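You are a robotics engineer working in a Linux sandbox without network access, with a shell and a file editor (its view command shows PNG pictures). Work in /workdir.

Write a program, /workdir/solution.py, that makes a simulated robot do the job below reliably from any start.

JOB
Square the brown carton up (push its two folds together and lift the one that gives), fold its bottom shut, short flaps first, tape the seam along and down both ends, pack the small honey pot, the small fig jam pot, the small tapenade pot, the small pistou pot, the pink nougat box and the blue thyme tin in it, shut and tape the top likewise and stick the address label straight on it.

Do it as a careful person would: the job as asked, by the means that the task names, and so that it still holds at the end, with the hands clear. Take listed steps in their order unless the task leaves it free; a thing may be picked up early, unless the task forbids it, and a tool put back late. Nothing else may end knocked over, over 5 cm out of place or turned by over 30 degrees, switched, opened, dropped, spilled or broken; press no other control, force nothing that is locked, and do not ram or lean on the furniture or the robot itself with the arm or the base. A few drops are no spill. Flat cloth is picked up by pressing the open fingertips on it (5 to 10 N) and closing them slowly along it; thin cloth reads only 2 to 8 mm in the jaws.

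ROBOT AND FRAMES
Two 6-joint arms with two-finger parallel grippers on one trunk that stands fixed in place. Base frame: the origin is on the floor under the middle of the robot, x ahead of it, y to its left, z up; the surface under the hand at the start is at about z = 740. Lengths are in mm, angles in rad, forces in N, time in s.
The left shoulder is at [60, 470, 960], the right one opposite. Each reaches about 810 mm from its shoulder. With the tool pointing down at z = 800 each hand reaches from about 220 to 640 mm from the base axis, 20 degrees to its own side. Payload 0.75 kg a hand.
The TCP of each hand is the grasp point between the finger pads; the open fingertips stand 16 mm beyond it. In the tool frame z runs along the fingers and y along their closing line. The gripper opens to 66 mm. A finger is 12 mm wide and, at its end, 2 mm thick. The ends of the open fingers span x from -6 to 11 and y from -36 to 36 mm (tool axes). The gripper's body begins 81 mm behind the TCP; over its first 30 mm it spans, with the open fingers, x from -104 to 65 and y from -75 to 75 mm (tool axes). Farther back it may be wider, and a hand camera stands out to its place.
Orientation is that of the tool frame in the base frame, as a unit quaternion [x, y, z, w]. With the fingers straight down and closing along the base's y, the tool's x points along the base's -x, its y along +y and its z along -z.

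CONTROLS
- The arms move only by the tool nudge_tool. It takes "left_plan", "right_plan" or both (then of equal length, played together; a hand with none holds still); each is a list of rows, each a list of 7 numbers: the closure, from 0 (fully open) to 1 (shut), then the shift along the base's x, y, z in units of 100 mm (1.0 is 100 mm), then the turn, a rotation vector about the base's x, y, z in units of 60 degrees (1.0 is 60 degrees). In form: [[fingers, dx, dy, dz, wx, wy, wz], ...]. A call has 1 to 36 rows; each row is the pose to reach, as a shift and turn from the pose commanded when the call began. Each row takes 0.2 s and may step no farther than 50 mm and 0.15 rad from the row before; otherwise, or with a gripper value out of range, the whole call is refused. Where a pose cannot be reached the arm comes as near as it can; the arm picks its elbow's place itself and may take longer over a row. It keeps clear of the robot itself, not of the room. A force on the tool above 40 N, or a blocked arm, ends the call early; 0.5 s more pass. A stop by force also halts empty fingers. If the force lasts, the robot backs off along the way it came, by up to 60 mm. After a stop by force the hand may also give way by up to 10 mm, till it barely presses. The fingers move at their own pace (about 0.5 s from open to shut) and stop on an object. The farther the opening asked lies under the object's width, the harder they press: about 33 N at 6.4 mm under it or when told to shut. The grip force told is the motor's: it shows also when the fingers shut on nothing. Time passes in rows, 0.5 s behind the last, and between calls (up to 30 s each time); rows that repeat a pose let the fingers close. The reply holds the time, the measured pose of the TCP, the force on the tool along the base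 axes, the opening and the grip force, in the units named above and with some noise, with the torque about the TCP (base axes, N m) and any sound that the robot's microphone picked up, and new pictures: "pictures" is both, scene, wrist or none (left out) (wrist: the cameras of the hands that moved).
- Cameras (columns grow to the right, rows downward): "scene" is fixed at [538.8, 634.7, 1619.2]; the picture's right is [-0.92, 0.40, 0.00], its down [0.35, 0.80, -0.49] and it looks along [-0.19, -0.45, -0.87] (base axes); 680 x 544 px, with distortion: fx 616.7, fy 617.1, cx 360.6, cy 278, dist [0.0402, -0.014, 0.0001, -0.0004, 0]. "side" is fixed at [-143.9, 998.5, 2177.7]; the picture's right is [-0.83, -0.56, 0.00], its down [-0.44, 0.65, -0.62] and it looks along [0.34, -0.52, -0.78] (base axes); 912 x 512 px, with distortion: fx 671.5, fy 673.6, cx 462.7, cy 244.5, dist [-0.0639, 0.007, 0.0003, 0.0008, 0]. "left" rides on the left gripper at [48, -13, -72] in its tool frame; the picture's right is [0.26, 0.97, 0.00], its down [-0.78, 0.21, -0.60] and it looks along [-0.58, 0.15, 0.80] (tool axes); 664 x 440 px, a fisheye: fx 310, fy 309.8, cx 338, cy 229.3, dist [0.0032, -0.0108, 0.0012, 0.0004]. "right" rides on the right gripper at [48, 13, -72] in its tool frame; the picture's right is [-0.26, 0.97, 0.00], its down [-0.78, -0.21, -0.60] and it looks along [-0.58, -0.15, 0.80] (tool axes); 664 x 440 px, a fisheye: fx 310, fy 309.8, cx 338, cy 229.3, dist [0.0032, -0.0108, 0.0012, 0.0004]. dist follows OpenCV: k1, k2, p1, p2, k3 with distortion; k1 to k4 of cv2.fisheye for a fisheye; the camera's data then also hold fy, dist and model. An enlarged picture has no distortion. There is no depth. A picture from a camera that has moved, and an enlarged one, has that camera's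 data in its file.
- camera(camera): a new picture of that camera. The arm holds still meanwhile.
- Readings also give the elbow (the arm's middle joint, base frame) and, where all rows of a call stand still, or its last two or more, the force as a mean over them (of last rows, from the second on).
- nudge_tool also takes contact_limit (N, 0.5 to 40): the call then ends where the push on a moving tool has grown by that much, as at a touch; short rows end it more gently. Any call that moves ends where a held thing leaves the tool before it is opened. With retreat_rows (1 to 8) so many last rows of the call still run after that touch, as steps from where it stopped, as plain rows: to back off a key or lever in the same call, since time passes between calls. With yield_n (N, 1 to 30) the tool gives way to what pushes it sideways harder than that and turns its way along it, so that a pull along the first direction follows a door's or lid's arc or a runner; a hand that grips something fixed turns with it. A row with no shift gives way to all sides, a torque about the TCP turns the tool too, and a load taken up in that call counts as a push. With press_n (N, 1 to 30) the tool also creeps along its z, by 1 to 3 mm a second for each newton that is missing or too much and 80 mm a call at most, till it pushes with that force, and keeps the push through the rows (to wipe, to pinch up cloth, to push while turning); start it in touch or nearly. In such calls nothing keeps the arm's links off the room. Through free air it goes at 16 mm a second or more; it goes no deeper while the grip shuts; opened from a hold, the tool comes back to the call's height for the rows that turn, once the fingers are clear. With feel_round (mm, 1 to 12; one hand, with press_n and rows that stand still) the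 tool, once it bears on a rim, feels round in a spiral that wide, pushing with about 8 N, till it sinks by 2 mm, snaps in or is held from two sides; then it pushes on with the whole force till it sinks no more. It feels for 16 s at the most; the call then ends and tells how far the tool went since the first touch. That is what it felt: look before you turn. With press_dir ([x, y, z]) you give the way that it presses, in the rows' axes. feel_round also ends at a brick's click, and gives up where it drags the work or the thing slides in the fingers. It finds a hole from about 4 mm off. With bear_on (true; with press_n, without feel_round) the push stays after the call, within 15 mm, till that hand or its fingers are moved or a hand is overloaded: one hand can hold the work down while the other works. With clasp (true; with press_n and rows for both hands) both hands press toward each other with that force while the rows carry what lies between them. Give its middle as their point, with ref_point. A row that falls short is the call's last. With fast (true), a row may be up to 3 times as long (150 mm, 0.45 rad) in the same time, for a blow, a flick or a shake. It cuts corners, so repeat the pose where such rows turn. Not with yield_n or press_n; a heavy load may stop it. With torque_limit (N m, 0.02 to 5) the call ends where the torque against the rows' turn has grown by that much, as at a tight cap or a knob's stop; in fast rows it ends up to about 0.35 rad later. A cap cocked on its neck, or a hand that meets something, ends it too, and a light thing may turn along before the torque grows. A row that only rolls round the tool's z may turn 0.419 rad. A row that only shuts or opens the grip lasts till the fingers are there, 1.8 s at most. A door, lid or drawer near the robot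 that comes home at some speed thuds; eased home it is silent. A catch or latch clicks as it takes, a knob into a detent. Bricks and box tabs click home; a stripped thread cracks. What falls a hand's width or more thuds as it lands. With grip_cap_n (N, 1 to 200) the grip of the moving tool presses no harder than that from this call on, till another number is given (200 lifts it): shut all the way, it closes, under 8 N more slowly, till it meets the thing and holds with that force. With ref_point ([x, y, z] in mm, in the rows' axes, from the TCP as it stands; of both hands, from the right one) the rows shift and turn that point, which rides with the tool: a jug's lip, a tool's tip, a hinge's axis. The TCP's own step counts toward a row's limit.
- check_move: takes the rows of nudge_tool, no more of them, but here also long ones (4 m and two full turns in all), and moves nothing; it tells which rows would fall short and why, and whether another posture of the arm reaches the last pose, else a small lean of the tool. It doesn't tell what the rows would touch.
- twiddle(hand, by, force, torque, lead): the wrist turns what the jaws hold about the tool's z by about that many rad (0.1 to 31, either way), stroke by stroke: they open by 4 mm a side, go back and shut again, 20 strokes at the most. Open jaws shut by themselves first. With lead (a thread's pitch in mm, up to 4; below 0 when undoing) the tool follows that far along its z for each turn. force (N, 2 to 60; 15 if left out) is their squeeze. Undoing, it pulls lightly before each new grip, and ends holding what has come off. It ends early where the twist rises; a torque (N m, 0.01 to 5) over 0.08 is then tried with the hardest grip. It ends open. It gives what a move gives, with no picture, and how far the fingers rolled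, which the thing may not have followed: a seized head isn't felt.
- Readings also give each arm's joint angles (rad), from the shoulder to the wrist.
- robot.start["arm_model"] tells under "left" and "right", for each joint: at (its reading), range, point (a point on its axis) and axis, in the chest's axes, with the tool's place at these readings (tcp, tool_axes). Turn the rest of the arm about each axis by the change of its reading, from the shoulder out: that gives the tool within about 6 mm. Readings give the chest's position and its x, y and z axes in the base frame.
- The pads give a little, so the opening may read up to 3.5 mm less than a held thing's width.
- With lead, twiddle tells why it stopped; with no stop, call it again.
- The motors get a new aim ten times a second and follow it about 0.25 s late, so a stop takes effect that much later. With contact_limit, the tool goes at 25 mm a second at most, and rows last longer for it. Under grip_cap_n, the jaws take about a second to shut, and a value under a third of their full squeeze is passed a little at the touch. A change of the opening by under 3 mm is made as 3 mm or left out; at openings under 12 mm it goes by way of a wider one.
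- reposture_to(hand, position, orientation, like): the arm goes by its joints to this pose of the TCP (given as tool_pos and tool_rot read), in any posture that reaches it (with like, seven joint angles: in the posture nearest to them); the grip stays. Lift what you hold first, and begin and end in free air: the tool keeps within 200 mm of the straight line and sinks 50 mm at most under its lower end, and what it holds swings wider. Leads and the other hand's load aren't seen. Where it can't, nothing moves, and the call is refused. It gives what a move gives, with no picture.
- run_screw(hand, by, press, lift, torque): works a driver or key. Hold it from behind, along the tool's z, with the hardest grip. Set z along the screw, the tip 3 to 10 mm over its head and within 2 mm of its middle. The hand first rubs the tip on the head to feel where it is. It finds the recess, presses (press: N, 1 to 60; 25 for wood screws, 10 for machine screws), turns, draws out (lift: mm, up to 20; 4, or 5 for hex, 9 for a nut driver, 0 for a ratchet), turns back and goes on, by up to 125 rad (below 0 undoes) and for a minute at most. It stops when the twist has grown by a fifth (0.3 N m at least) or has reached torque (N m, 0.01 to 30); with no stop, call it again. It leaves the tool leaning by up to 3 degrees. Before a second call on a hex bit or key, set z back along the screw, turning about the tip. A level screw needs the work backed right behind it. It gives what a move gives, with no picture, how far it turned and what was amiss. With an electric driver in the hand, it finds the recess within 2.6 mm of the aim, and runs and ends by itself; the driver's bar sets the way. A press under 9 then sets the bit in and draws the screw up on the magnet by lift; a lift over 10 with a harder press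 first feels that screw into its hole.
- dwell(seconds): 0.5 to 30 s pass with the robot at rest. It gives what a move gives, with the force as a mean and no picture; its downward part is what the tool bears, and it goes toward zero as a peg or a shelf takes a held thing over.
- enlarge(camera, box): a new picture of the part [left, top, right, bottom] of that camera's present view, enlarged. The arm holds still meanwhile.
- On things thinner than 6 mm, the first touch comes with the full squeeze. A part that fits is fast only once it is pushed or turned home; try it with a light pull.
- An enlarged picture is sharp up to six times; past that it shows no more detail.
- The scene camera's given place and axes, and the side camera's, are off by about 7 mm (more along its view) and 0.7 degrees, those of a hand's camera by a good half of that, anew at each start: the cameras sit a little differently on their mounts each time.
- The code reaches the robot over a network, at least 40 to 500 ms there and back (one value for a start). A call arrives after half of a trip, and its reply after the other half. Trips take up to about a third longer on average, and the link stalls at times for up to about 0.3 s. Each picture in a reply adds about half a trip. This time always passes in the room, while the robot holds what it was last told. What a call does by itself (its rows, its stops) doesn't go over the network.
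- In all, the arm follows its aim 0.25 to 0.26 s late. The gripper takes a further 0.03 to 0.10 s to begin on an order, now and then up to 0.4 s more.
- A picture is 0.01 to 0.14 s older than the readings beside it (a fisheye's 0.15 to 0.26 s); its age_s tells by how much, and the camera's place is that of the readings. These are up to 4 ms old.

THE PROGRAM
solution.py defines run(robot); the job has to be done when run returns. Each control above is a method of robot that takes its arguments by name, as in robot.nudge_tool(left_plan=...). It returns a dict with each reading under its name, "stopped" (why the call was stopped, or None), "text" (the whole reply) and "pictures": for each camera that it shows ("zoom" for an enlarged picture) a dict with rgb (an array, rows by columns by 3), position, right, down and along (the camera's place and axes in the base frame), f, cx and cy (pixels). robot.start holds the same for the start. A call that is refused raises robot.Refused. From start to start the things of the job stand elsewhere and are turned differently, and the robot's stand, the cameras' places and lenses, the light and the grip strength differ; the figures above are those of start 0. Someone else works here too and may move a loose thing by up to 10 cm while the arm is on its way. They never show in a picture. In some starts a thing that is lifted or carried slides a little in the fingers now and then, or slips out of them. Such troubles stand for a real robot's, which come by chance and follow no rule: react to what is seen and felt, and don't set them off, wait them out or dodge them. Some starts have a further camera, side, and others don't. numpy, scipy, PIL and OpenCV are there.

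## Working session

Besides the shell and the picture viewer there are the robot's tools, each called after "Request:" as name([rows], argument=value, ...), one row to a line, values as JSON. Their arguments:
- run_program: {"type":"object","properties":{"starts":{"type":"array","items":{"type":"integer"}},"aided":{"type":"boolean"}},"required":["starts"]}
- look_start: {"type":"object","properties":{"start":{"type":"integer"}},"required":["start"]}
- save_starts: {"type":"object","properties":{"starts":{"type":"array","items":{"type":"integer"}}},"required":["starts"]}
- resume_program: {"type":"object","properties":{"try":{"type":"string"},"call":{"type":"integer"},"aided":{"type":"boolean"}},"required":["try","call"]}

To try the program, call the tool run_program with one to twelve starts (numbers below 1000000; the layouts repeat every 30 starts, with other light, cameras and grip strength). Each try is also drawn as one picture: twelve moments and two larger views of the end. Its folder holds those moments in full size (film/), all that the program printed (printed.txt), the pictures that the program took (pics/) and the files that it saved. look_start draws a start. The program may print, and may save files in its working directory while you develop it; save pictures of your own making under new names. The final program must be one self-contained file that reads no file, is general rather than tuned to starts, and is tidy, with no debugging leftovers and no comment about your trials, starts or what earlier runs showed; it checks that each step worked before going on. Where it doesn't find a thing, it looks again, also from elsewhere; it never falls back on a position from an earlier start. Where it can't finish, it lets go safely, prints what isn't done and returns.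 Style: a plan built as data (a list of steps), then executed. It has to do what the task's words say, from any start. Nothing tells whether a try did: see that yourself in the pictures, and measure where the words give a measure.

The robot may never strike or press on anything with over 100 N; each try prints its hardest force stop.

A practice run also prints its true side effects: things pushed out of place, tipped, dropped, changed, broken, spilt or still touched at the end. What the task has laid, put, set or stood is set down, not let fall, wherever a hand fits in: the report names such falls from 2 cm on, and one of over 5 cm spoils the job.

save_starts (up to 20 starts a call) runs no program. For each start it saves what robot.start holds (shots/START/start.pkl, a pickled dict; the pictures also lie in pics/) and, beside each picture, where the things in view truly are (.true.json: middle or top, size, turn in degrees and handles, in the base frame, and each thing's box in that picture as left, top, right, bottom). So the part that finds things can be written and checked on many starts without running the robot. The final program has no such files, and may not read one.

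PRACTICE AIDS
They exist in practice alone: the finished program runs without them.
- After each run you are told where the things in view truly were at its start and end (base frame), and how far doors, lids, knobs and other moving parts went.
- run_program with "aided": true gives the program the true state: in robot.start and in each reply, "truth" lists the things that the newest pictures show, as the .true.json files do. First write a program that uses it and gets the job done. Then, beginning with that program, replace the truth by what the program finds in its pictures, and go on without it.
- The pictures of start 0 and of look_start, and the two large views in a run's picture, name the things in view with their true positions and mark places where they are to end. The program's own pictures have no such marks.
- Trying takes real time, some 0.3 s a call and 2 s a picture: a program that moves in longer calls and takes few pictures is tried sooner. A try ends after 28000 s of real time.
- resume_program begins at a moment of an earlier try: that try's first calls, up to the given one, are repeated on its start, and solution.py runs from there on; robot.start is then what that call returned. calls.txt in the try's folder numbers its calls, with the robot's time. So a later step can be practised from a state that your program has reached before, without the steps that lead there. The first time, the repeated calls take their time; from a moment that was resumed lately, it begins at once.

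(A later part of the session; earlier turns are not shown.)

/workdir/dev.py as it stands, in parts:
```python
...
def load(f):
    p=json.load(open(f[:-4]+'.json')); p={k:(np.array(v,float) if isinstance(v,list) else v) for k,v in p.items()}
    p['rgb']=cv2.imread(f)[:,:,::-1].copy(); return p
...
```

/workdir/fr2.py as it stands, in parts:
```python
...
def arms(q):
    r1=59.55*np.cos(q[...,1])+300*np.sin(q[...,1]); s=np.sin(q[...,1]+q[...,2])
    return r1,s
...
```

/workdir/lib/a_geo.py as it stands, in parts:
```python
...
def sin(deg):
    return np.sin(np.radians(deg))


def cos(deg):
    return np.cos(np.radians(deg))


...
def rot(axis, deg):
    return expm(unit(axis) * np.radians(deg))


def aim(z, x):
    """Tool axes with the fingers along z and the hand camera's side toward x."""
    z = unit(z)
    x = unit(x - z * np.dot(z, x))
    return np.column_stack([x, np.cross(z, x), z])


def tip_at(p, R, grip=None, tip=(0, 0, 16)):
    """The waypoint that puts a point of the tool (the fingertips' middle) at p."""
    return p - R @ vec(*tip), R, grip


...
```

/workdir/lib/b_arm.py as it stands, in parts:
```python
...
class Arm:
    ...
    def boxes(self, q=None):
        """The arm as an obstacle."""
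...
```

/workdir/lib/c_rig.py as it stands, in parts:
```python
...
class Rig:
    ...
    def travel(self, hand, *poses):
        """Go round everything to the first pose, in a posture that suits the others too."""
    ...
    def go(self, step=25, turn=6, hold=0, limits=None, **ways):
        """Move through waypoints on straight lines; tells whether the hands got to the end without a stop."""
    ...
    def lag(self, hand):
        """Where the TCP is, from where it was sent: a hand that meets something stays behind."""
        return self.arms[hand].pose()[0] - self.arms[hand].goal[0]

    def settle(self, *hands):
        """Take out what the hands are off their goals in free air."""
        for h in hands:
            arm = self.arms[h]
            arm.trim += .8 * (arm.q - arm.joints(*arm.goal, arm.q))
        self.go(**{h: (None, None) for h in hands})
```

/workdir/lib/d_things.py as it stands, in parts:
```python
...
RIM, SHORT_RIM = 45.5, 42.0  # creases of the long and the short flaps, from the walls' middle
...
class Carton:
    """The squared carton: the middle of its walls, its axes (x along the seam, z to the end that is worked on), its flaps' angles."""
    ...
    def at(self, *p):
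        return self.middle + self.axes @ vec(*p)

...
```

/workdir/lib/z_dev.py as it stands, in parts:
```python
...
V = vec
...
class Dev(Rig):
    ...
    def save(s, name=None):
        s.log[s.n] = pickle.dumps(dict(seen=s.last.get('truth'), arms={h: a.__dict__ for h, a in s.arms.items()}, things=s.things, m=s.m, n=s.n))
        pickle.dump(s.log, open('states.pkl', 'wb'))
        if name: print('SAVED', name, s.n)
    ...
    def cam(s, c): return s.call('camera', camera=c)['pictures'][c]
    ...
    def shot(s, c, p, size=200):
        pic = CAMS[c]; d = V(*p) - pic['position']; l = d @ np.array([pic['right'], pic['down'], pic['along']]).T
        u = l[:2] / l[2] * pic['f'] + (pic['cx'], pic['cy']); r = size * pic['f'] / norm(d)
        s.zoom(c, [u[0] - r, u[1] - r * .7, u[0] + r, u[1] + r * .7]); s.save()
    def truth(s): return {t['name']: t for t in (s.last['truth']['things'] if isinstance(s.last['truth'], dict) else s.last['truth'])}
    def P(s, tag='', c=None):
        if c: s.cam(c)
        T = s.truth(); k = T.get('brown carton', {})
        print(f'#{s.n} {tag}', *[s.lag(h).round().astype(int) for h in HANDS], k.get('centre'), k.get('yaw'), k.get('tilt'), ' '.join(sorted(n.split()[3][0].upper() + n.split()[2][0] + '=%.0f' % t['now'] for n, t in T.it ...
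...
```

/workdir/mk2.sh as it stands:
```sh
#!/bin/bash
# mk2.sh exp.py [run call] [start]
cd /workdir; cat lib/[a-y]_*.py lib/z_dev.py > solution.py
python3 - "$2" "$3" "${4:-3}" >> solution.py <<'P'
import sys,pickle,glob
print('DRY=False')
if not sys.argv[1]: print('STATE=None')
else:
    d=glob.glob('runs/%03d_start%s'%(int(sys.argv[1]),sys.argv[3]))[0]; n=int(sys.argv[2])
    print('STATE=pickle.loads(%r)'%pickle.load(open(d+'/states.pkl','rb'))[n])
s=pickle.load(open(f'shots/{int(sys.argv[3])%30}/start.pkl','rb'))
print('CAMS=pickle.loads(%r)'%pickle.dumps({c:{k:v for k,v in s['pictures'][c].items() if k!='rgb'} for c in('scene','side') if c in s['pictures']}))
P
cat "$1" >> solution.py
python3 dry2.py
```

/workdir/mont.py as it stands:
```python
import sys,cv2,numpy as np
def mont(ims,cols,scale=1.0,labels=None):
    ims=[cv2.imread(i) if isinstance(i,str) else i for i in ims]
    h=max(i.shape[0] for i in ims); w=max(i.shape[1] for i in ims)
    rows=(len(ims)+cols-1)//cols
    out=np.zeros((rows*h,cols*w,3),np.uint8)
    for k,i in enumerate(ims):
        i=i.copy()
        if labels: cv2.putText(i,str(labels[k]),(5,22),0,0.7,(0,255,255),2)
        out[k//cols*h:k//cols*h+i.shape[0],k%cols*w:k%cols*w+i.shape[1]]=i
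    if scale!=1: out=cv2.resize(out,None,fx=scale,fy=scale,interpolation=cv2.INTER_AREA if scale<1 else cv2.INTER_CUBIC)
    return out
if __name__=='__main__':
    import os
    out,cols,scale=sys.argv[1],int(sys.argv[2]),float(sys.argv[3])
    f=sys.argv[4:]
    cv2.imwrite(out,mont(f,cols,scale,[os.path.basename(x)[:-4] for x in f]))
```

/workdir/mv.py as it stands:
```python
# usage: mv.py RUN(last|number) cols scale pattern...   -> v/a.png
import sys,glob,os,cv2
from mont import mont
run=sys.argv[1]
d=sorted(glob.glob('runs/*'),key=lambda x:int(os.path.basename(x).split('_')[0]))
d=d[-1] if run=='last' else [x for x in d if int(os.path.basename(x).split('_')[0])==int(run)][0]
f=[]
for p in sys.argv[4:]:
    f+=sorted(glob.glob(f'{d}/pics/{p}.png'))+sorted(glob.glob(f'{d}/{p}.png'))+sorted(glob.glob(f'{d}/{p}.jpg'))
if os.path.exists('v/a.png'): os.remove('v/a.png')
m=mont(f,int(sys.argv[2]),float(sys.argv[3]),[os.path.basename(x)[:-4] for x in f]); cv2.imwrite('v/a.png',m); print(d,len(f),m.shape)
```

View /workdir/v/a.png

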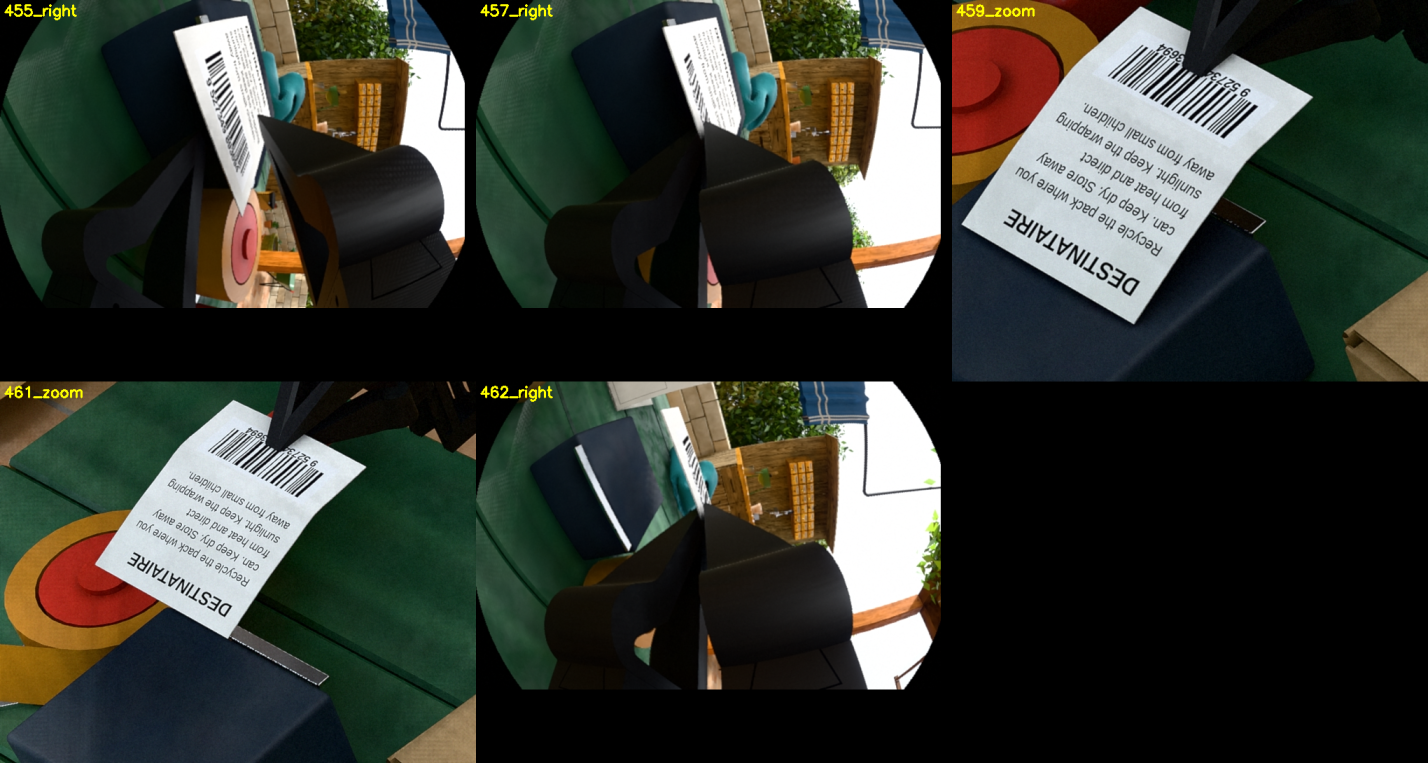

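```bash
cd /workdir
cat > exp/e33.py <<'E'
def run(robot):
    g=Dev(robot); k=Carton(V(405,-24,787),rot(Z,-8),(90,90,90,90),90); g.things['carton']=k.boxes()
    def lab(tag):
        t=g.truth().get('address label'); print(tag,g.n,t and ((V(*t['centre'])-k.at(0,0,RIM+2))@k.axes,t['yaw'],t['tilt'],t['foot_top_z']),g.arms['right'].gap,g.lag('right'),g.lag('left'))
    Rt=lambda t:k.axes@aim(cos(t)*X-sin(t)*Z,Y); y0=38; TOP=RIM+2
    W=lambda x,z,t,grip=None:tip_at(k.at(x,y0,TOP+z),Rt(t),grip,(3.5,0,16))
    RL=k.axes@aim(-sin(60)*Y-cos(60)*Z,Z)
    L=lambda x,y,z,f=0,grip=None:(*tip_at(k.at(x,y0+y,TOP+z),RL,grip,(-2,0,16)),V(0,0,-f,0,0,0))
    g.go(left=(None,None,.6)); g.travel('left',L(27,120,70),L(27,0,0))
    g.go(right=[W(-38,70,5)]); g.go(right=W(-38,42,5),step=10); g.settle('right'); lab('over'); g.cam('scene')
    g.go(right=[W(-38,25,5)],step=4); lab('touch')
    g.go(right=[W(-41,14,14),W(-42,6,22)],step=4,turn=3); lab('down'); g.shot('scene',k.at(0,y0,TOP),110)
    g.go(left=[L(27,0,30),L(27,0,0),L(27,0,0,8)],step=10); lab('held')
    g.go(left=L(12,0,0,8),step=5); lab('held2')
    g.go(right=(None,None,.85),hold=2); lab('open')
    g.go(right=[W(-70,6,22),W(-100,25,22)],step=5); lab('out'); g.shot('scene',k.at(0,y0,TOP),110)
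    g.go(right=W(-110,80,22)); g.save('out')
    g.go(left=[L(-34,0,0,8),L(34,0,0,8)],step=8); lab('wiped')
    g.go(left=[L(34,0,0,0),L(34,0,20),L(20,130,90)]); lab('end'); g.shot('scene',k.at(0,y0,TOP),110); g.shot('side',k.at(0,y0,TOP),110)
E
./mk2.sh exp/e33.py 60 385
```

```text
dry ok, 31 s
travel left 1 legs 0.0s [[20, 31, 93, 70, 66, 55], [34, 45, 82, 78, 55, 55]]
near 388 right {'carton4': 2}
near 392 right {'stand0': 3}
near 393 right {'carton0': 2, 'carton2': 3, 'carton3': 0}
near 395 left {'carton0': 0, 'carton1': 2, 'carton3': -2}
near 396 left {'carton0': 0, 'carton1': 2, 'carton2': 2, 'carton3': -2}
near 397 right {'carton0': -3, 'carton2': -1, 'carton3': -2}
near 398 right {'carton0': -3, 'carton2': -1, 'carton3': -2}
near 401 left {'carton0': 0, 'carton1': 2, 'carton2': 2, 'carton3': -2}
near 402 left {'carton0': 0, 'carton1': 2, 'carton3': -2}
```

Request:
resume_program(try="060_start3", call=385, aided=true)

```text
start 3: the program ran to its end; ended at 888 s after 19 calls; force stops 0; side effects: none; picture: runs/061_start3/film.png
truly, at the start (base frame, mm): brown carton middle [440.0, 125.0, 742.0], turned -90.0 degrees; small honey pot middle [395.0, 328.0, 769.0], turned -179.0 degrees; brown carton inside top [400.0, 125.0, 838.0], turned -90.0 degrees; small fig jam pot middle [307.0, 326.0, 769.0], turned -179.0 degrees; small tapenade pot middle [393.0, 410.0, 769.0], turned -179.0 degrees; small pistou pot middle [305.0, 408.0, 769.0], turned -179.0 degrees; pink nougat box middle [392.0, 492.0, 762.0], turned -179.0 degrees; blue thyme tin middle [304.0, 490.0, 765.0], turned -179.0 degrees; address label middle [492.0, -265.0, 815.0], turned -90.0 degrees; brown carton back bottom flap middle [346.0, -65.0, 752.0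], turned to 0.0 degrees (shut 90.0, open 0.0); brown carton back wall middle [440.0, -65.0, 752.0], turned to 178.0 degrees (shut 90.0, open 0.0); brown carton left bottom flap middle [350.0, 135.0, 749.0], turned to 0.0 degrees (shut 90.0, open 0.0); brown carton front bottom flap middle [346.0, 125.0, 742.0], turned to 0.0 degrees (shut 90.0, open 0.0); brown carton left wall middle [440.0, 135.0, 749.0], turned to 2.0 degrees (shut 90.0, open 0.0); preserves board middle [349.0, 409.0, 744.0], turned -179.0 degrees; brown carton back top flap middle [534.0, -65.0, 752.0], turned to 0.0 degrees (shut 90.0, open 0.0)
truly, at the end (base frame, mm): brown carton middle [418.0, 72.0, 787.0], turned -8.0 degrees; address label middle [411.0, 15.0, 835.0], turned -98.0 degrees; brown carton left top flap middle [347.0, -16.0, 829.0], turned to 90.0 degrees (shut 90.0, open 0.0); brown carton left wall middle [299.0, -10.0, 787.0], turned to 89.9 degrees (shut 90.0, open 0.0); brown carton front top flap middle [412.0, 24.0, 833.0], turned to 90.2 degrees (shut 90.0, open 0.0); brown carton back top flap middle [398.0, -73.0, 833.0], turned to 90.2 degrees (shut 90.0, open 0.0); brown carton right top flap middle [463.0, -33.0, 829.0], turned to 90.0 degrees (shut 90.0, open 0.0); brown carton back wall middle [392.0, -120.0, 787.0], turned to 90.1 degrees (shut 90.0, open 0.0); brown carton right wall middle [511.0, -39.0, 787.0], turned to 89.9 degrees (shut 90.0, open 0.0); preserves board middle [349.0, 409.0, 744.0], turned -179.0 degrees; carton leaflet middle [780.0, 30.0, 873.0], turned -90.0 degrees; label feeder middle [520.0, -265.0, 777.0], turned -90.0 degrees
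truly, parts that move: brown carton back bottom flap turns from 90 (shut) to 0 (open) degrees: 0 at the start, 0 to 0 on the way, 0 at the end; brown carton back wall turns from 90 (shut) to 0 (open) degrees: 178 at the start, 90.1 to 178 on the way, 90.1 at the end; brown carton left bottom flap turns from 90 (shut) to 0 (open) degrees: 0 at the start, 0 to 0 on the way, 0 at the end; brown carton front bottom flap turns from 90 (shut) to 0 (open) degrees: 0 at the start, 0 to 90 on the way, 90 at the end; brown carton left wall turns from 90 (shut) to 0 (open) degrees: 2 at the start, 2 to 89.9 on the way, 89.9 at the end; brown carton back top flap turns from 90 (shut) to 0 (open) degrees: 0 at the start, 0 to 90.2 on the way, 90.2 at the end; brown carton front top flap turns from 90 (shut) to 0 (open) degrees: 90.2 at the start, 90.2 to 90.2 on the way, 90.2 at the end; brown carton left top flap turns from 90 (shut) to 0 (open) degrees: 90 at the start, 90 to 90 on the way, 90 at the end
over 390 (array([ 2.4, 40.7, 27.5]), -98.0, 20, [846.0, 878.0]) 0.0 [0.6 1.  0. ] [-0.1 -1.8  6.8]
touch 392 (array([ 3.5, 39.9, 13.5]), -98.0, 17, [834.0, 862.0]) 0.0 [0.4 0.3 1. ] [-0.3 -1.7  6.5]
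down 393 (array([ 1.5, 39.6,  7.5]), -98.0, 0, [834.0, 849.0]) 0.0 [0.9 0.  1.9] [-0.3 -1.6  6.2]
held 395 (array([ 1.5, 39.6,  7.5]), -98.0, 0, [834.0, 849.0]) 0.0 [ 0.9 -0.2  2.1] [ 2.4 -0.2  0.1]
held2 396 (array([ 1.5, 39.6,  7.5]), -98.0, 0, [834.0, 849.0]) 0.0 [ 0.9 -0.2  2.2] [ 3.2  0.  -0.2]
open 397 (array([ 1.5, 39.6,  4.5]), -98.0, 0, [834.0, 844.0]) 9.9 [ 1.3 -0.3  2.4] [ 3.   0.  -0.2]
out 398 (array([ 0.5, 39.5,  1.5]), -98.0, 0, [834.0, 837.0]) 9.9 [ 0.3 -1.4 -0.4] [ 2.4  0.1 -0.1]
SAVED out 400
wiped 401 (array([ 0.5, 39.5,  0.5]), -98.0, 0, [834.0, 835.0]) 9.9 [0.9 1.  1.8] [ 1.6  0.7 -0.1]
end 402 (array([ 0.5, 39.5,  0.5]), -98.0, 0, [835.0, 835.0]) 9.9 [0.9 1.1 2.6] [ 2.   1.  -0.7]
```

```bash
cd /workdir && python3 mv.py 61 3 0.6 '[0-9]*zoom'
```

```text
runs/061_start3 4 (654, 1642, 3)
```

View /workdir/v/a.png

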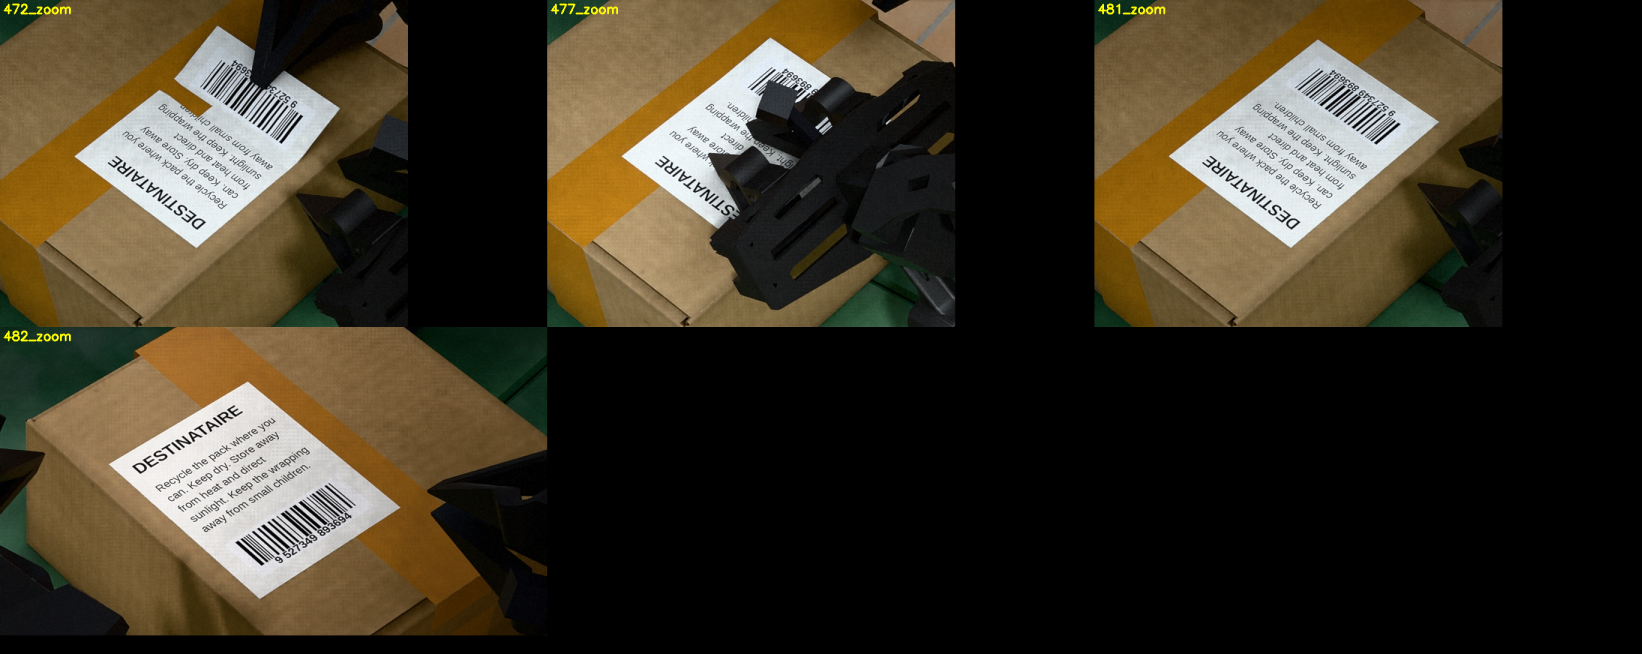

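```bash
cd /workdir && cat exp/e9.py exp/e11.py; echo ------; cat exp/e15.py; echo -----; cat exp/e19.py; grep -n "def aimR\|def frame\|def tool\|def ori" src/*.py
```

```text
def run(robot):
    g=Rig2(robot,state=STATE); k=g.state(None)['brown carton']; c=V(*k['centre']); c[2]=740; Q=rot(Z,k['yaw']+90)
    T=lambda t: Q@rot(X,t)@DOWN
    W=lambda y,z: c+Q@V(0,y,z)
    def L(y,z,t): R=Q@rot(X,-t)@rot(Z,90)@DOWN; return (W(y,z)-R@V(9,0,16),R)
    def P(): p,R=g.true('left'); print('  tips',p+R@V(9,0,16)-c,g.force('left'),g.tp('right',-33)-c,g.force('right'),end=''); g.state(None)
    g.go(left=[L(112,40,22),L(112,14,22)],right=[tip(W(-305,40),T(16),-33),tip(W(-305,14),T(16),-33)]); P()
    g.go(left=L(112,2.5,22),right=tip(W(-305,9.5),T(16),-33),step=5,hold=1); P()
    for d in (4,22):
        g.go(left=L(105-d,3,22),right=tip(W(-295+d,9.5),T(16),-33),step=3,hold=1); P()
    def C(a,d,s=0): a=np.radians(a); return W(-105-(190-s)*np.cos(a)+d,3.5+(190-s)*np.sin(a))
    g.go(right=tip(C(7,22),T(16),-33),step=4,hold=3); P()
    g.go(left=L(90,4,24),right=tip(C(11,18),T(45),-33),step=4,turn=.04,hold=3); P()
    for a,s in((20,12),(32,20),(45,25)):
        c=c-12*Y
        g.go(left=L(98,4,24),right=tip(C(a,6,s)-s*.3*Z,T(45),-33),step=5); P()
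    g.shot('scene',W(-90,40),300)
    c=c-40*Y
    g.go(left=L(104,4,24),right=tip(C(60,0,25),T(45),-33),step=8,turn=.04); P()
    g.go(left=L(107,8,41),turn=.04); P()
    for a in (75,90):
        g.go(right=tip(C(a,-3,25),T(45),-33),step=8); P()
    g.go(right=tip(C(90,-30,25),T(45),-33),step=4); P(); g.call('dwell',seconds=3); g.state()
def run(robot):
    g=Rig2(robot,state=STATE); g.state(); c=V(403,22,740); Q=rot(Z,-2)
    T=lambda t: Q@rot(X,t)@DOWN
    W=lambda y,z: c+Q@V(0,y,z)
    def P(): print('  r',g.tp('right',-33)-c,g.tp('right',-33)-g.aim['right'][0]-g.aim['right'][1]@V(0,-33,16),g.force('right'),end=''); g.state(None)
    def C(a,s=0): a=np.radians(a); return W(-105-(190-s)*np.cos(a),3.5+(190-s)*np.sin(a))
    for a in (125,140,150):
        g.go(right=tip(C(a,10)-4*Z,T(25),-33),step=8); P()
    for aa in ((140,130,120),(110,100),(90,),(80,),(70,)):
        g.go(right=[tip(C(a,-1),T(25),-33) for a in aa],step=8); P()
    g.go(right=tip(C(70,-50),T(30),-33),step=25); g.state()
------
def run(robot):
    g=Rig2(robot,state=STATE); T=g.state(); 
    def ctr():
        T=g.truth(); l,r=(V(*T[f'brown carton {n} bottom flap']['pivot']) for n in SIDES); return (l+r)/2,unit(l-r)
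    c,e=ctr(); print(c,e); Q=np.column_stack([np.cross(e,Z),e,Z])
    def H(h,a,t,s=65,off=2):
        k=-SG[h]; R=Q@rot(X,-k*t)@rot(Z,90*k)@DOWN; a=np.radians(a)
        return (c+Q@V(0,k*(105-s*np.sin(a)+off*np.cos(a)),s*np.cos(a)+off*np.sin(a))-R@V(4,0,16),R,1)
    B=lambda *a,**k: {h:H(h,*a,**k) for h in SIDES}
    def P():
        print('  ',*[f'{g.true(h)[0]-g.aim[h][0]} {g.force(h)}' for h in SIDES],end=''); g.state(None)
    g.go(**{h:(g.aim[h][0]+V(-20,-SG[h]*70,130),None) for h in SIDES})
    for h in SIDES:
        p,R,_=H(h,0,45,80,70); g.jump(h,p,R,ik(h,p,R))
    g.go(**B(0,45,65,12),hold=2); g.state(); P()
    for a,t in((15,45),(30,45),(45,45),(30,45),(15,45),(0,45)):
        g.go(**B(a,t,65,5),step=8); P()
    for a,t in((30,45),(60,45),(90,35),(75,40),(60,45),(45,45),(30,45)):
        g.go(**B(a,t,65,5),step=8); P()
    g.state()
    for a,t in((60,45),(90,35),(110,25),(130,15),(110,25),(90,35),(70,40),(50,45)):
        g.go(**B(a,t,65,5),step=8); P()
        if a==130: g.state()
    g.state()
-----
def run(robot):
    g=Rig2(robot,state=STATE); T=g.state(None); P=lambda:PP(g)
    c0=V(425,27,926.5); c=V(410,-50,926.5); Q0=rot(Z,68.7); Q=np.eye(3)
    def F(k,a,s,off=0,e=0): a=np.radians(a); return V(e,k*(95-s*np.sin(a)+off*np.cos(a)),s*np.cos(a)+off*np.sin(a))
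    # yaw by the left long flap
    g.go(left=(g.aim['left'][0]+V(-20,60,50),None),right=(g.aim['right'][0]+V(0,-90,70),None))
    def Y_(f,back=0,grip=1,dz=0):
        q=rot(Z,68.7*(1-f)); R=q@frame(V(-.0,0,-1),Y); R=q@rot(Y,-10*f+15*(1-f))@frame(-Z,Y); return (*tip(c0+(c-c0)*f+q@F(1,0,66)-back*R[:,2]+dz*Z,R),grip)
    g.jump('left',*Y_(0,50)[:2],branch('left',[Y_(f) for f in(0,.5,1)]))
    g.go(left=Y_(0,45,.5)); g.go(left=Y_(0,0,.5)); g.go(left=Y_(0),hold=2); P()
    g.go(left=[Y_(f,dz=2) for f in(0,.2,.4,.6,.8,1)]+[Y_(1)],step=12,turn=.07); P()
    g.go(left=Y_(1,0,.6),hold=2); g.go(left=(Y_(1,40)[0]+V(-10,0,0),None)); g.go(left=(g.aim['left'][0]+V(-60,70,10),None)); g.state(); print(carton(g)); g.save('yawed')
src/base0.py:10:def frame(z, y):
```

```bash
cd /workdir && cat off.py lay.py; cat runs/028_start3/printed.txt | cut -c1-160; cat runs/034_start3/printed.txt | cut -c1-160 | head -30;  cat runs/040_start3/printed.txt | cut -c1-160 | head -20
```

```text
# offline kinematics: lib + true layouts
import glob,json,pickle,sys
exec(''.join(open(f).read() for f in sorted(glob.glob('/workdir/lib/[a-y]_*.py'))))
V=vec; np.set_printoptions(precision=1,suppress=True,linewidth=200)
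def layout(s):
    T={}
    for f in glob.glob(f'/workdir/shots/{s}/pics/*.true.json'):
        for t in json.load(open(f))['things']: T[t['name']]=t
    return T
def world(s):
    L=layout(s); w={'table': [box((150, -1000, 600), (1100, 1000, TABLE))],'stand': [box((-200, -620, 700), (165, 620, 833))]}
    w['goods']=[(V(*t['centre']),rot(Z,t['yaw']),V(*t['size'])/2) for n,t in L.items() if n.startswith(('small','pink','blue'))]
    t=L['address label']; R=rot(Z,t['yaw']+90); o=V(*t['centre'])
    w['feeder']=[box((-32,-60,-75),(88,60,1),o,R),box((-55,-46,-2),(55,46,1),o,R)]
    return w
ARMS={h:Arm(h) for h in HANDS}
def clear(h,poses,w,gap=None,q=None):
    a=ARMS[h]; a.q=V(0,0,1.5,0,1,0); Q=a.follow(poses,a.posture_for(poses))
    return {n:int(a.room(Q,b,gap).min()) for n,b in w.items()},Q
from dev import *
def layout(s):
    T={}
    for f in glob.glob(f'shots/{s}/pics/*.true.json'):
        for t in json.load(open(f))['things']: T[t['name']]=t
    return T
if __name__=='__main__':
    ims=[]
    for s in range(30):
        T=layout(s); im=np.full((150,300,3),255,np.uint8); k=.23
        px=lambda p:(int(150-p[1]*k),int(190-p[0]*k))
        for n,t in T.items():
            if 'size' not in t or 'centre' not in t: continue
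            c=V(*t['centre']); sx,sy=t['size'][:2]
            if n=='brown carton': c=c+rot(Z,t['yaw'])@V(95,0,0); sx,sy=400,283
            col=(0,100,200) if 'carton' in n else (0,0,255) if 'gun' in n else (0,0,0)
            if 'pot' in n: cv2.circle(im,px(c),int(25*k),col,1); continue
            for a,b in rect(c,sx,sy,t['yaw'],0): cv2.line(im,px(a),px(b),col,1)
        cv2.line(im,px((245,-700)),px((245,700)),(200,200,200),1)
        ims.append(im)
    show(ims,5,1,[str(i) for i in range(30)]); print(sorted({n for s in range(30) for n in layout(s)}))
   #27 [403.0, 22.0, 742.0] -92.0 0 Wb=69 Wl=111 Wr=111
  r [ -1.4   1.3 151.2] [-1.3  3.1  4.2] [ -9.1 -10.1   0.4]   #28 [400.0, 6.0, 742.0] -92.0 0 Wb=50 Wl=130 Wr=130
  r [  8.6  33.5 138.9] [ 7.5  0.7 23.7] [ -7.9 -14.4  12.1]   #29 [408.0, 25.0, 742.0] -92.0 0 Wb=45 Wl=135 Wr=135
  r [ 16.9  55.3 138.4] [15.1  4.5 48.9] [-10.7 -19.4  22.2]   #30 [416.0, 47.0, 742.0] -92.0 0 Wb=45 Wl=135 Wr=135
  r [ -0.1  -7.7 171.3] [0.2 1.8 2.4] [10.3 13.3  2. ]   #31 [405.0, 26.0, 742.0] -92.0 0 Wb=61 Wl=119 Wr=119
  r [ -0.8 -71.4 192.5] [1.7 0.4 0.9] [9.  9.7 1.7]   #32 [405.0, 26.0, 742.0] -92.0 0 Wb=81 Wl=99 Wr=99
  r [  -3.3 -104.   195.2] [0.4 1.  0.7] [ 8.7  8.7 -0.1]   #33 [405.0, 26.0, 742.0] -92.0 0 Wb=91 Wl=89 Wr=89
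  r [  -4.9 -137.7  192. ] [-0.1  0.4  0.4] [8.3 7.1 0.4]   #34 [405.0, 26.0, 742.0] -92.0 0 Wb=91 Wl=89 Wr=89
  r [  -6.  -169.5  182.8] [-0.1  0.8 -0.2] [ 7.3  7.  -1. ]   #35 [405.0, 26.0, 742.0] -92.0 0 Wb=91 Wr=89
   #37 [405.0, 26.0, 742.0] -92.0 0 Wb=91 Wl=89 Wr=89
   #54 [337.0, 50.0, 881.0] -111.0 90 Wl=97 Wr=97
[431.   26.5 923. ] [0.4 0.9 0. ]
   #59 [337.0, 50.0, 881.0] -111.0 90 Wb=83 Wl=97 Wr=97
   [-0.9 -1.8 -0.9] [-5.6  2.8  0.3] [-1.2  0.1 -1.2] [-4.4 -6.2 -1.1]   #59 [337.0, 50.0, 881.0] -111.0 90 Wb=83 Wl=97 Wr=97
   [ 7.3  9.8 -0.8] [-4.1  5.9 -0.3] [ 2.2 -3.9 -1.7] [-6.3 -9.6 -0.5]   #60 [339.0, 56.0, 881.0] -112.0 90 Bl=9 Br=10 Wb=84 Wl=96 Wr=96
   [11.9 15.2  1. ] [-0.9  6.   4.1] [ 4.9 -7.3 -0.1] [ -7.1 -11.8   1.2]   #61 [339.0, 57.0, 881.0] -112.0 90 Bl=18 Br=22 Wb=84 Wl=96 Wr=96
   [15.  16.4  3.5] [4.8 5.  5.6] [ 4.6 -5.6  0.8] [ -7.8 -11.6   1.3]   #62 [339.0, 57.0, 881.0] -112.0 90 Bb=-1 Bf=-2 Bl=30 Br=38 Wb=84 Wl=96 Wr=96
   [ 4.3  6.7 -0.2] [ 0.4  1.4 -3.3] [ 2.7 -1.9 -0.8] [ 6.6  4.9 -0.2]   #63 [334.0, 58.0, 881.0] -112.0 90 Bb=-1 Bf=-2 Bl=23 Br=30 Wb=86 Wl=94 Wr=94
   [-0.9  1.2 -0.3] [ 0.6 -0.2 -4.1] [ 0.9  1.1 -0.4] [6.3 7.5 0. ]   #64 [333.0, 58.0, 881.0] -113.0 90 Bb=-1 Bf=-2 Bl=13 Br=18 Wb=86 Wl=94 Wr=94
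   [-1.3  0.1 -0.4] [ 6.6 -4.1 -2. ] [ 1.   0.7 -0. ] [ 5.8  7.2 -0.5]   #65 [333.0, 58.0, 881.0] -113.0 90 Bb=-1 Bf=-2 Bl=12 Br=16 Wb=86 Wl=94 Wr=94
   [ 6.1  7.8 -1. ] [-7.7  7.5 -1. ] [ 1.3 -4.2 -1.4] [-7.2 -9.5 -1.4]   #66 [333.0, 58.0, 881.0] -113.0 90 Bb=-1 Bf=-2 Bl=20 Br=29 Wb=86 Wl=94 Wr=94
   [9.9 9.  6.6] [3.4 3.  8. ] [ 2.2 -4.8  2.2] [ -7.5 -10.8   1.7]   #67 [335.0, 59.0, 881.0] -113.0 90 Bb=-1 Bf=-2 Bl=45 Br=56 Wb=87 Wl=93 Wr=93
   [7.2 5.  7.2] [-9.   8.5  2.3] [ 4.6 -1.7  6.2] [-6.1 -8.9  2.4]   #68 [336.0, 62.0, 881.0] -112.0 90 Bb=-1 Bf=-2 Bl=82 Br=85 Wb=88 Wl=92 Wr=92
   [2.6 3.5 4.2] [ 7.  -4.5  0.5] [ 2.  -0.2  4.2] [6.3 6.7 2.2]   #69 [333.0, 63.0, 881.0] -112.0 90 Bb=-1 Bf=-2 Bl=69 Br=72 Wb=88 Wl=92 Wr=92
   [1.8 3.3 1.6] [12.4 -6.3 -0.1] [ 1.4 -0.5  2.2] [5.9 6.4 0.5]   #70 [332.0, 63.0, 881.0] -112.0 90 Bb=-1 Bf=-2 Bl=55 Br=58 Wb=89 Wl=91 Wr=91
   [-0.6  0.4 -0.9] [ 1.  -0.5 -4.6] [ 0.6 -0.1 -0.2] [ 7.1  7.4 -0.9]   #71 [332.0, 63.0, 881.0] -112.0 90 Bb=-1 Bf=-2 Bl=42 Br=44 Wb=89 Wl=91 Wr=91
   [-0.3  1.1  0. ] [-1.   0.3 -4.2] [ 0.5  0.7 -0.7] [ 6.6  7.5 -0.6]   #72 [332.0, 63.0, 881.0] -112.0 90 Bb=-1 Bf=-2 Bl=41 Br=43 Wb=89 Wl=91 Wr=91
   #73 [332.0, 63.0, 881.0] -112.0 90 Bb=-1 Bf=-2 Bl=41 Br=43 Wb=89 Wl=91 Wr=91
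   [2.2 3.8 2.7] [3.1 0.1 4.5] [ 0.9 -1.5  0.3] [-6.8 -9.1 -0.3]   #74 [334.0, 63.0, 881.0] -112.0 90 Bb=-1 Bf=-2 Bl=54 Br=59 Wb=89 Wl=91 Wr=91
   [2.8 2.9 6. ] [-10.4   8.8   2.4] [ 2.5 -1.3  4.3] [-5.8 -9.3  1.6]   #75 [335.0, 63.0, 881.0] -112.0 90 Bb=-1 Bf=-2 Bl=84 Br=87 Wb=89 Wl=91 Wr=91
   [2.4 0.7 7.1] [-8.9  8.   2.3] [3.4 0.7 6.1] [-5.6 -8.7  2.1]   #76 [335.0, 63.0, 881.0] -112.0 90 Bb=-1 Bf=-2 Bl=104 Br=105 Wb=89 Wl=91 Wr=91
   [-3.5 -7.2  5.7] [-3.6  1.4  2.6] [-0.9  4.6  5.3] [-5.9 -6.9  1.7]   #77 [334.0, 63.0, 881.0] -112.0 90 Bb=-1 Bl=122 Br=125 Wb=89 Wl=91 Wr=91
   #78 [334.0, 63.0, 881.0] -112.0 90 Bb=-1 Bl=123 Br=125 Wb=89 Wl=91 Wr=91
   [-2.1 -4.3  4.7] [ 11.3 -10.2   1.1] [0.2 1.4 4.2] [6.9 8.9 1.6]   #79 [334.0, 63.0, 881.0] -112.0 90 Bb=-1 Bf=-2 Bl=105 Br=107 Wb=89 Wl=91 Wr=91
   [-0.2 -1.7  2.8] [12.3 -8.   1.2] [0.5 0.2 2.1] [6.6 8.6 0. ]   #80 [335.0, 63.0, 881.0] -112.0 90 Bb=-1 Bf=-2 Bl=87 Br=89 Wb=89 Wl=91 Wr=91
   [ 0.5 -0.4  1.1] [10.3 -7.3 -0.4] [0.7 0.3 0.3] [ 6.8  8.5 -0.7]   #81 [335.0, 63.0, 881.0] -112.0 90 Bb=-1 Bf=-2 Bl=68 Br=70 Wb=89 Wl=91 Wr=91
   [-0.  -0.5 -1.1] [ 9.5 -6.8 -0.7] [ 0.6 -0.8 -0.2] [ 7.   7.2 -1. ]   #82 [335.0, 63.0, 881.0] -112.0 90 Bb=-1 Bf=-2 Bl=66 Br=67 Wb=89 Wl=91 Wr=91
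   #83 [335.0, 63.0, 881.0] -112.0 90 Bb=-1 Bf=-2 Bl=66 Br=67 Wb=89 Wl=91 Wr=91
   #83 [334.0, 61.0, 881.0] -111.0 90 Bf=-2 Bl=66 Br=67 Wb=90 Wl=90 Wr=90
DRY branch left margin 0.55 [[50.0, 21.0, 72.0, 13.0, 80.0, 117.0], [54.0, 38.0, 44.0, -8.0, 92.0, 53.0]]
   [0.3 0.5 2.5] [ 1.1 -0.  -0.6]   #88 [336.0, 61.0, 882.0] -111.0 90 Bl=66 Br=67 Wl=90 Wr=90
   [-2.6 -0.5  3.3] [ 0.8 -0.3 -0.5]   #89 [404.0, 45.0, 882.0] -180.0 90 Bl=66 Br=67 Wb=92 Wl=88 Wr=88
   #93 [404.0, 45.0, 881.0] -180.0 90 Bl=66 Br=66 Wb=92 Wl=88 Wr=88
(array([404.,  45., 881.]), -180.0, {'left': array([508., -52., 881.]), 'right': array([295., -53., 881.]), 'back': array([ 399., -149.,  881.])})
SAVED yawed 93
```

```bash
cd /workdir && python3 - <<'E'
import pickle,cv2,numpy as np
from mont import mont
ims=[]
for s in range(30):
    S=pickle.load(open(f'shots/{s}/start.pkl','rb')); P=S['pictures']
    ims.append(cv2.resize(P['scene']['rgb'][...,::-1],(300,240),interpolation=cv2.INTER_AREA))
    print(s,np.round(P['scene']['position']),'side' in P and np.round(P['side']['position']),P['scene']['rgb'].shape,round(P['scene']['f']),np.round(S['left_tool_pos']),np.round(S['right_tool_pos']))
cv2.imwrite('v/a.png',np.vstack([np.hstack(ims[i:i+6]) for i in range(0,30,6)]))
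E
```

```text
0 [ 539.  635. 1619.] [-144.  998. 2178.] (544, 680, 3) 617 [ 292.  348. 1035.] [285.  31. 960.]
1 [ 374. -527. 1535.] [ 880.  517. 1535.] (544, 680, 3) 498 [ 322.  430. 1005.] [351.  -2. 960.]
2 [ 548.  888. 1381.] [ 284.   -8. 1808.] (544, 680, 3) 606 [ 387.  382. 1004.] [351.  -9. 960.]
3 [ 855.  463. 1590.] [  13.  596. 1590.] (544, 680, 3) 547 [ 339.  449. 1017.] [350.  11. 960.]
4 [ 233. -396. 1640.] [-232. -643. 2243.] (544, 680, 3) 516 [362. 450. 995.] [286.  19. 960.]
5 [ 304.  735. 1632.] [-205. -853. 2188.] (544, 680, 3) 646 [ 322.  481. 1030.] [285.  24. 985.]
6 [ 212. -540. 1508.] [1104.  174. 1508.] (544, 680, 3) 552 [ 336.  460. 1042.] [284.  35. 960.]
7 [  26.  601. 1551.] [-240. -758. 2236.] (544, 680, 3) 662 [ 355.  455. 1064.] [351.   2. 960.]
8 [ -65. -812. 2240.] [ -70.  727. 1923.] (544, 680, 3) 758 [ 336.  451. 1087.] [284.  34. 985.]
9 [-550. -857. 1977.] [ 541.  707. 1495.] (544, 680, 3) 758 [ 281.  381. 1062.] [350.   3. 960.]
10 [1053. -203. 1354.] [-1.000e+00  1.800e+02  1.739e+03] (544, 680, 3) 631 [365. 404. 989.] [283.  42. 960.]
11 [ 281.  882. 1438.] [ 756. -313. 1659.] (544, 680, 3) 646 [ 307.  394. 1072.] [281.  52. 959.]
12 [ 801.  766. 1392.] [ 212. -604. 1480.] (544, 680, 3) 562 [ 308.  432. 1012.] [282.  51. 960.]
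13 [-166. 1403. 1753.] [-626. -884. 1754.] (544, 680, 3) 758 [ 340.  400. 1063.] [351.  -0. 960.]
14 [1086. -284. 1393.] [ 245. -122. 1781.] (544, 680, 3) 659 [ 376.  424. 1002.] [286.  18. 960.]
15 [  36.  583. 1621.] [ 573. -507. 1622.] (544, 680, 3) 720 [387. 443. 990.] [282.  49. 959.]
16 [ -18.  722. 1911.] [-243. -721. 2231.] (544, 680, 3) 758 [369. 425. 988.] [350.   3. 960.]
17 [-415. -670. 1629.] [  99. 1075. 1628.] (544, 680, 3) 758 [ 342.  395. 1074.] [350.  18. 959.]
18 [-627. -768. 1962.] [ 828. -482. 1494.] (544, 680, 3) 758 [ 385.  417. 1051.] [351.   3. 960.]
19 [ 257. -601. 1520.] [ 781.  597. 1591.] (544, 680, 3) 515 [ 295.  390. 1068.] [284.  33. 961.]
20 [-187. 1290. 1817.] [  -4.  888. 2277.] (544, 680, 3) 758 [ 395.  374. 1001.] [348. -37. 960.]
21 [ 220. -439. 1661.] [ 962.  355. 1608.] (544, 680, 3) 580 [ 366.  428. 1064.] [284.  34. 960.]
22 [  26. -360. 1629.] [1062.  175. 1628.] (544, 680, 3) 627 [ 330.  473. 1048.] [284.  34. 960.]
23 [  44. 1097. 1525.] [ 585. -463. 1574.] (544, 680, 3) 758 [ 288.  393. 1059.] [ 287.    3. 1040.]
24 [ 219. -716. 1351.] [-170. -773. 2239.] (544, 680, 3) 626 [ 304.  398. 1040.] [350. -19. 983.]
25 [-247.  856. 2227.] [ 322. -668. 1420.] (544, 680, 3) 758 [ 392.  419. 1090.] [284.  38. 960.]
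26 [ -63. 1451. 1775.] [-658. -828. 1775.] (544, 680, 3) 758 [ 368.  398. 1010.] [286.  24. 960.]
27 [ -64. 1145. 1536.] [ 180. -491. 1596.] (544, 680, 3) 758 [ 416.  436. 1056.] [281.  52. 960.]
28 [-170. -567. 1873.] [ 956.  135. 1609.] (544, 680, 3) 758 [ 354.  360. 1063.] [350. -15. 960.]
29 [ 918.  389. 1594.] [ 223. -469. 1626.] (544, 680, 3) 576 [ 293.  372. 1068.] [ 287.  -11. 1003.]
```

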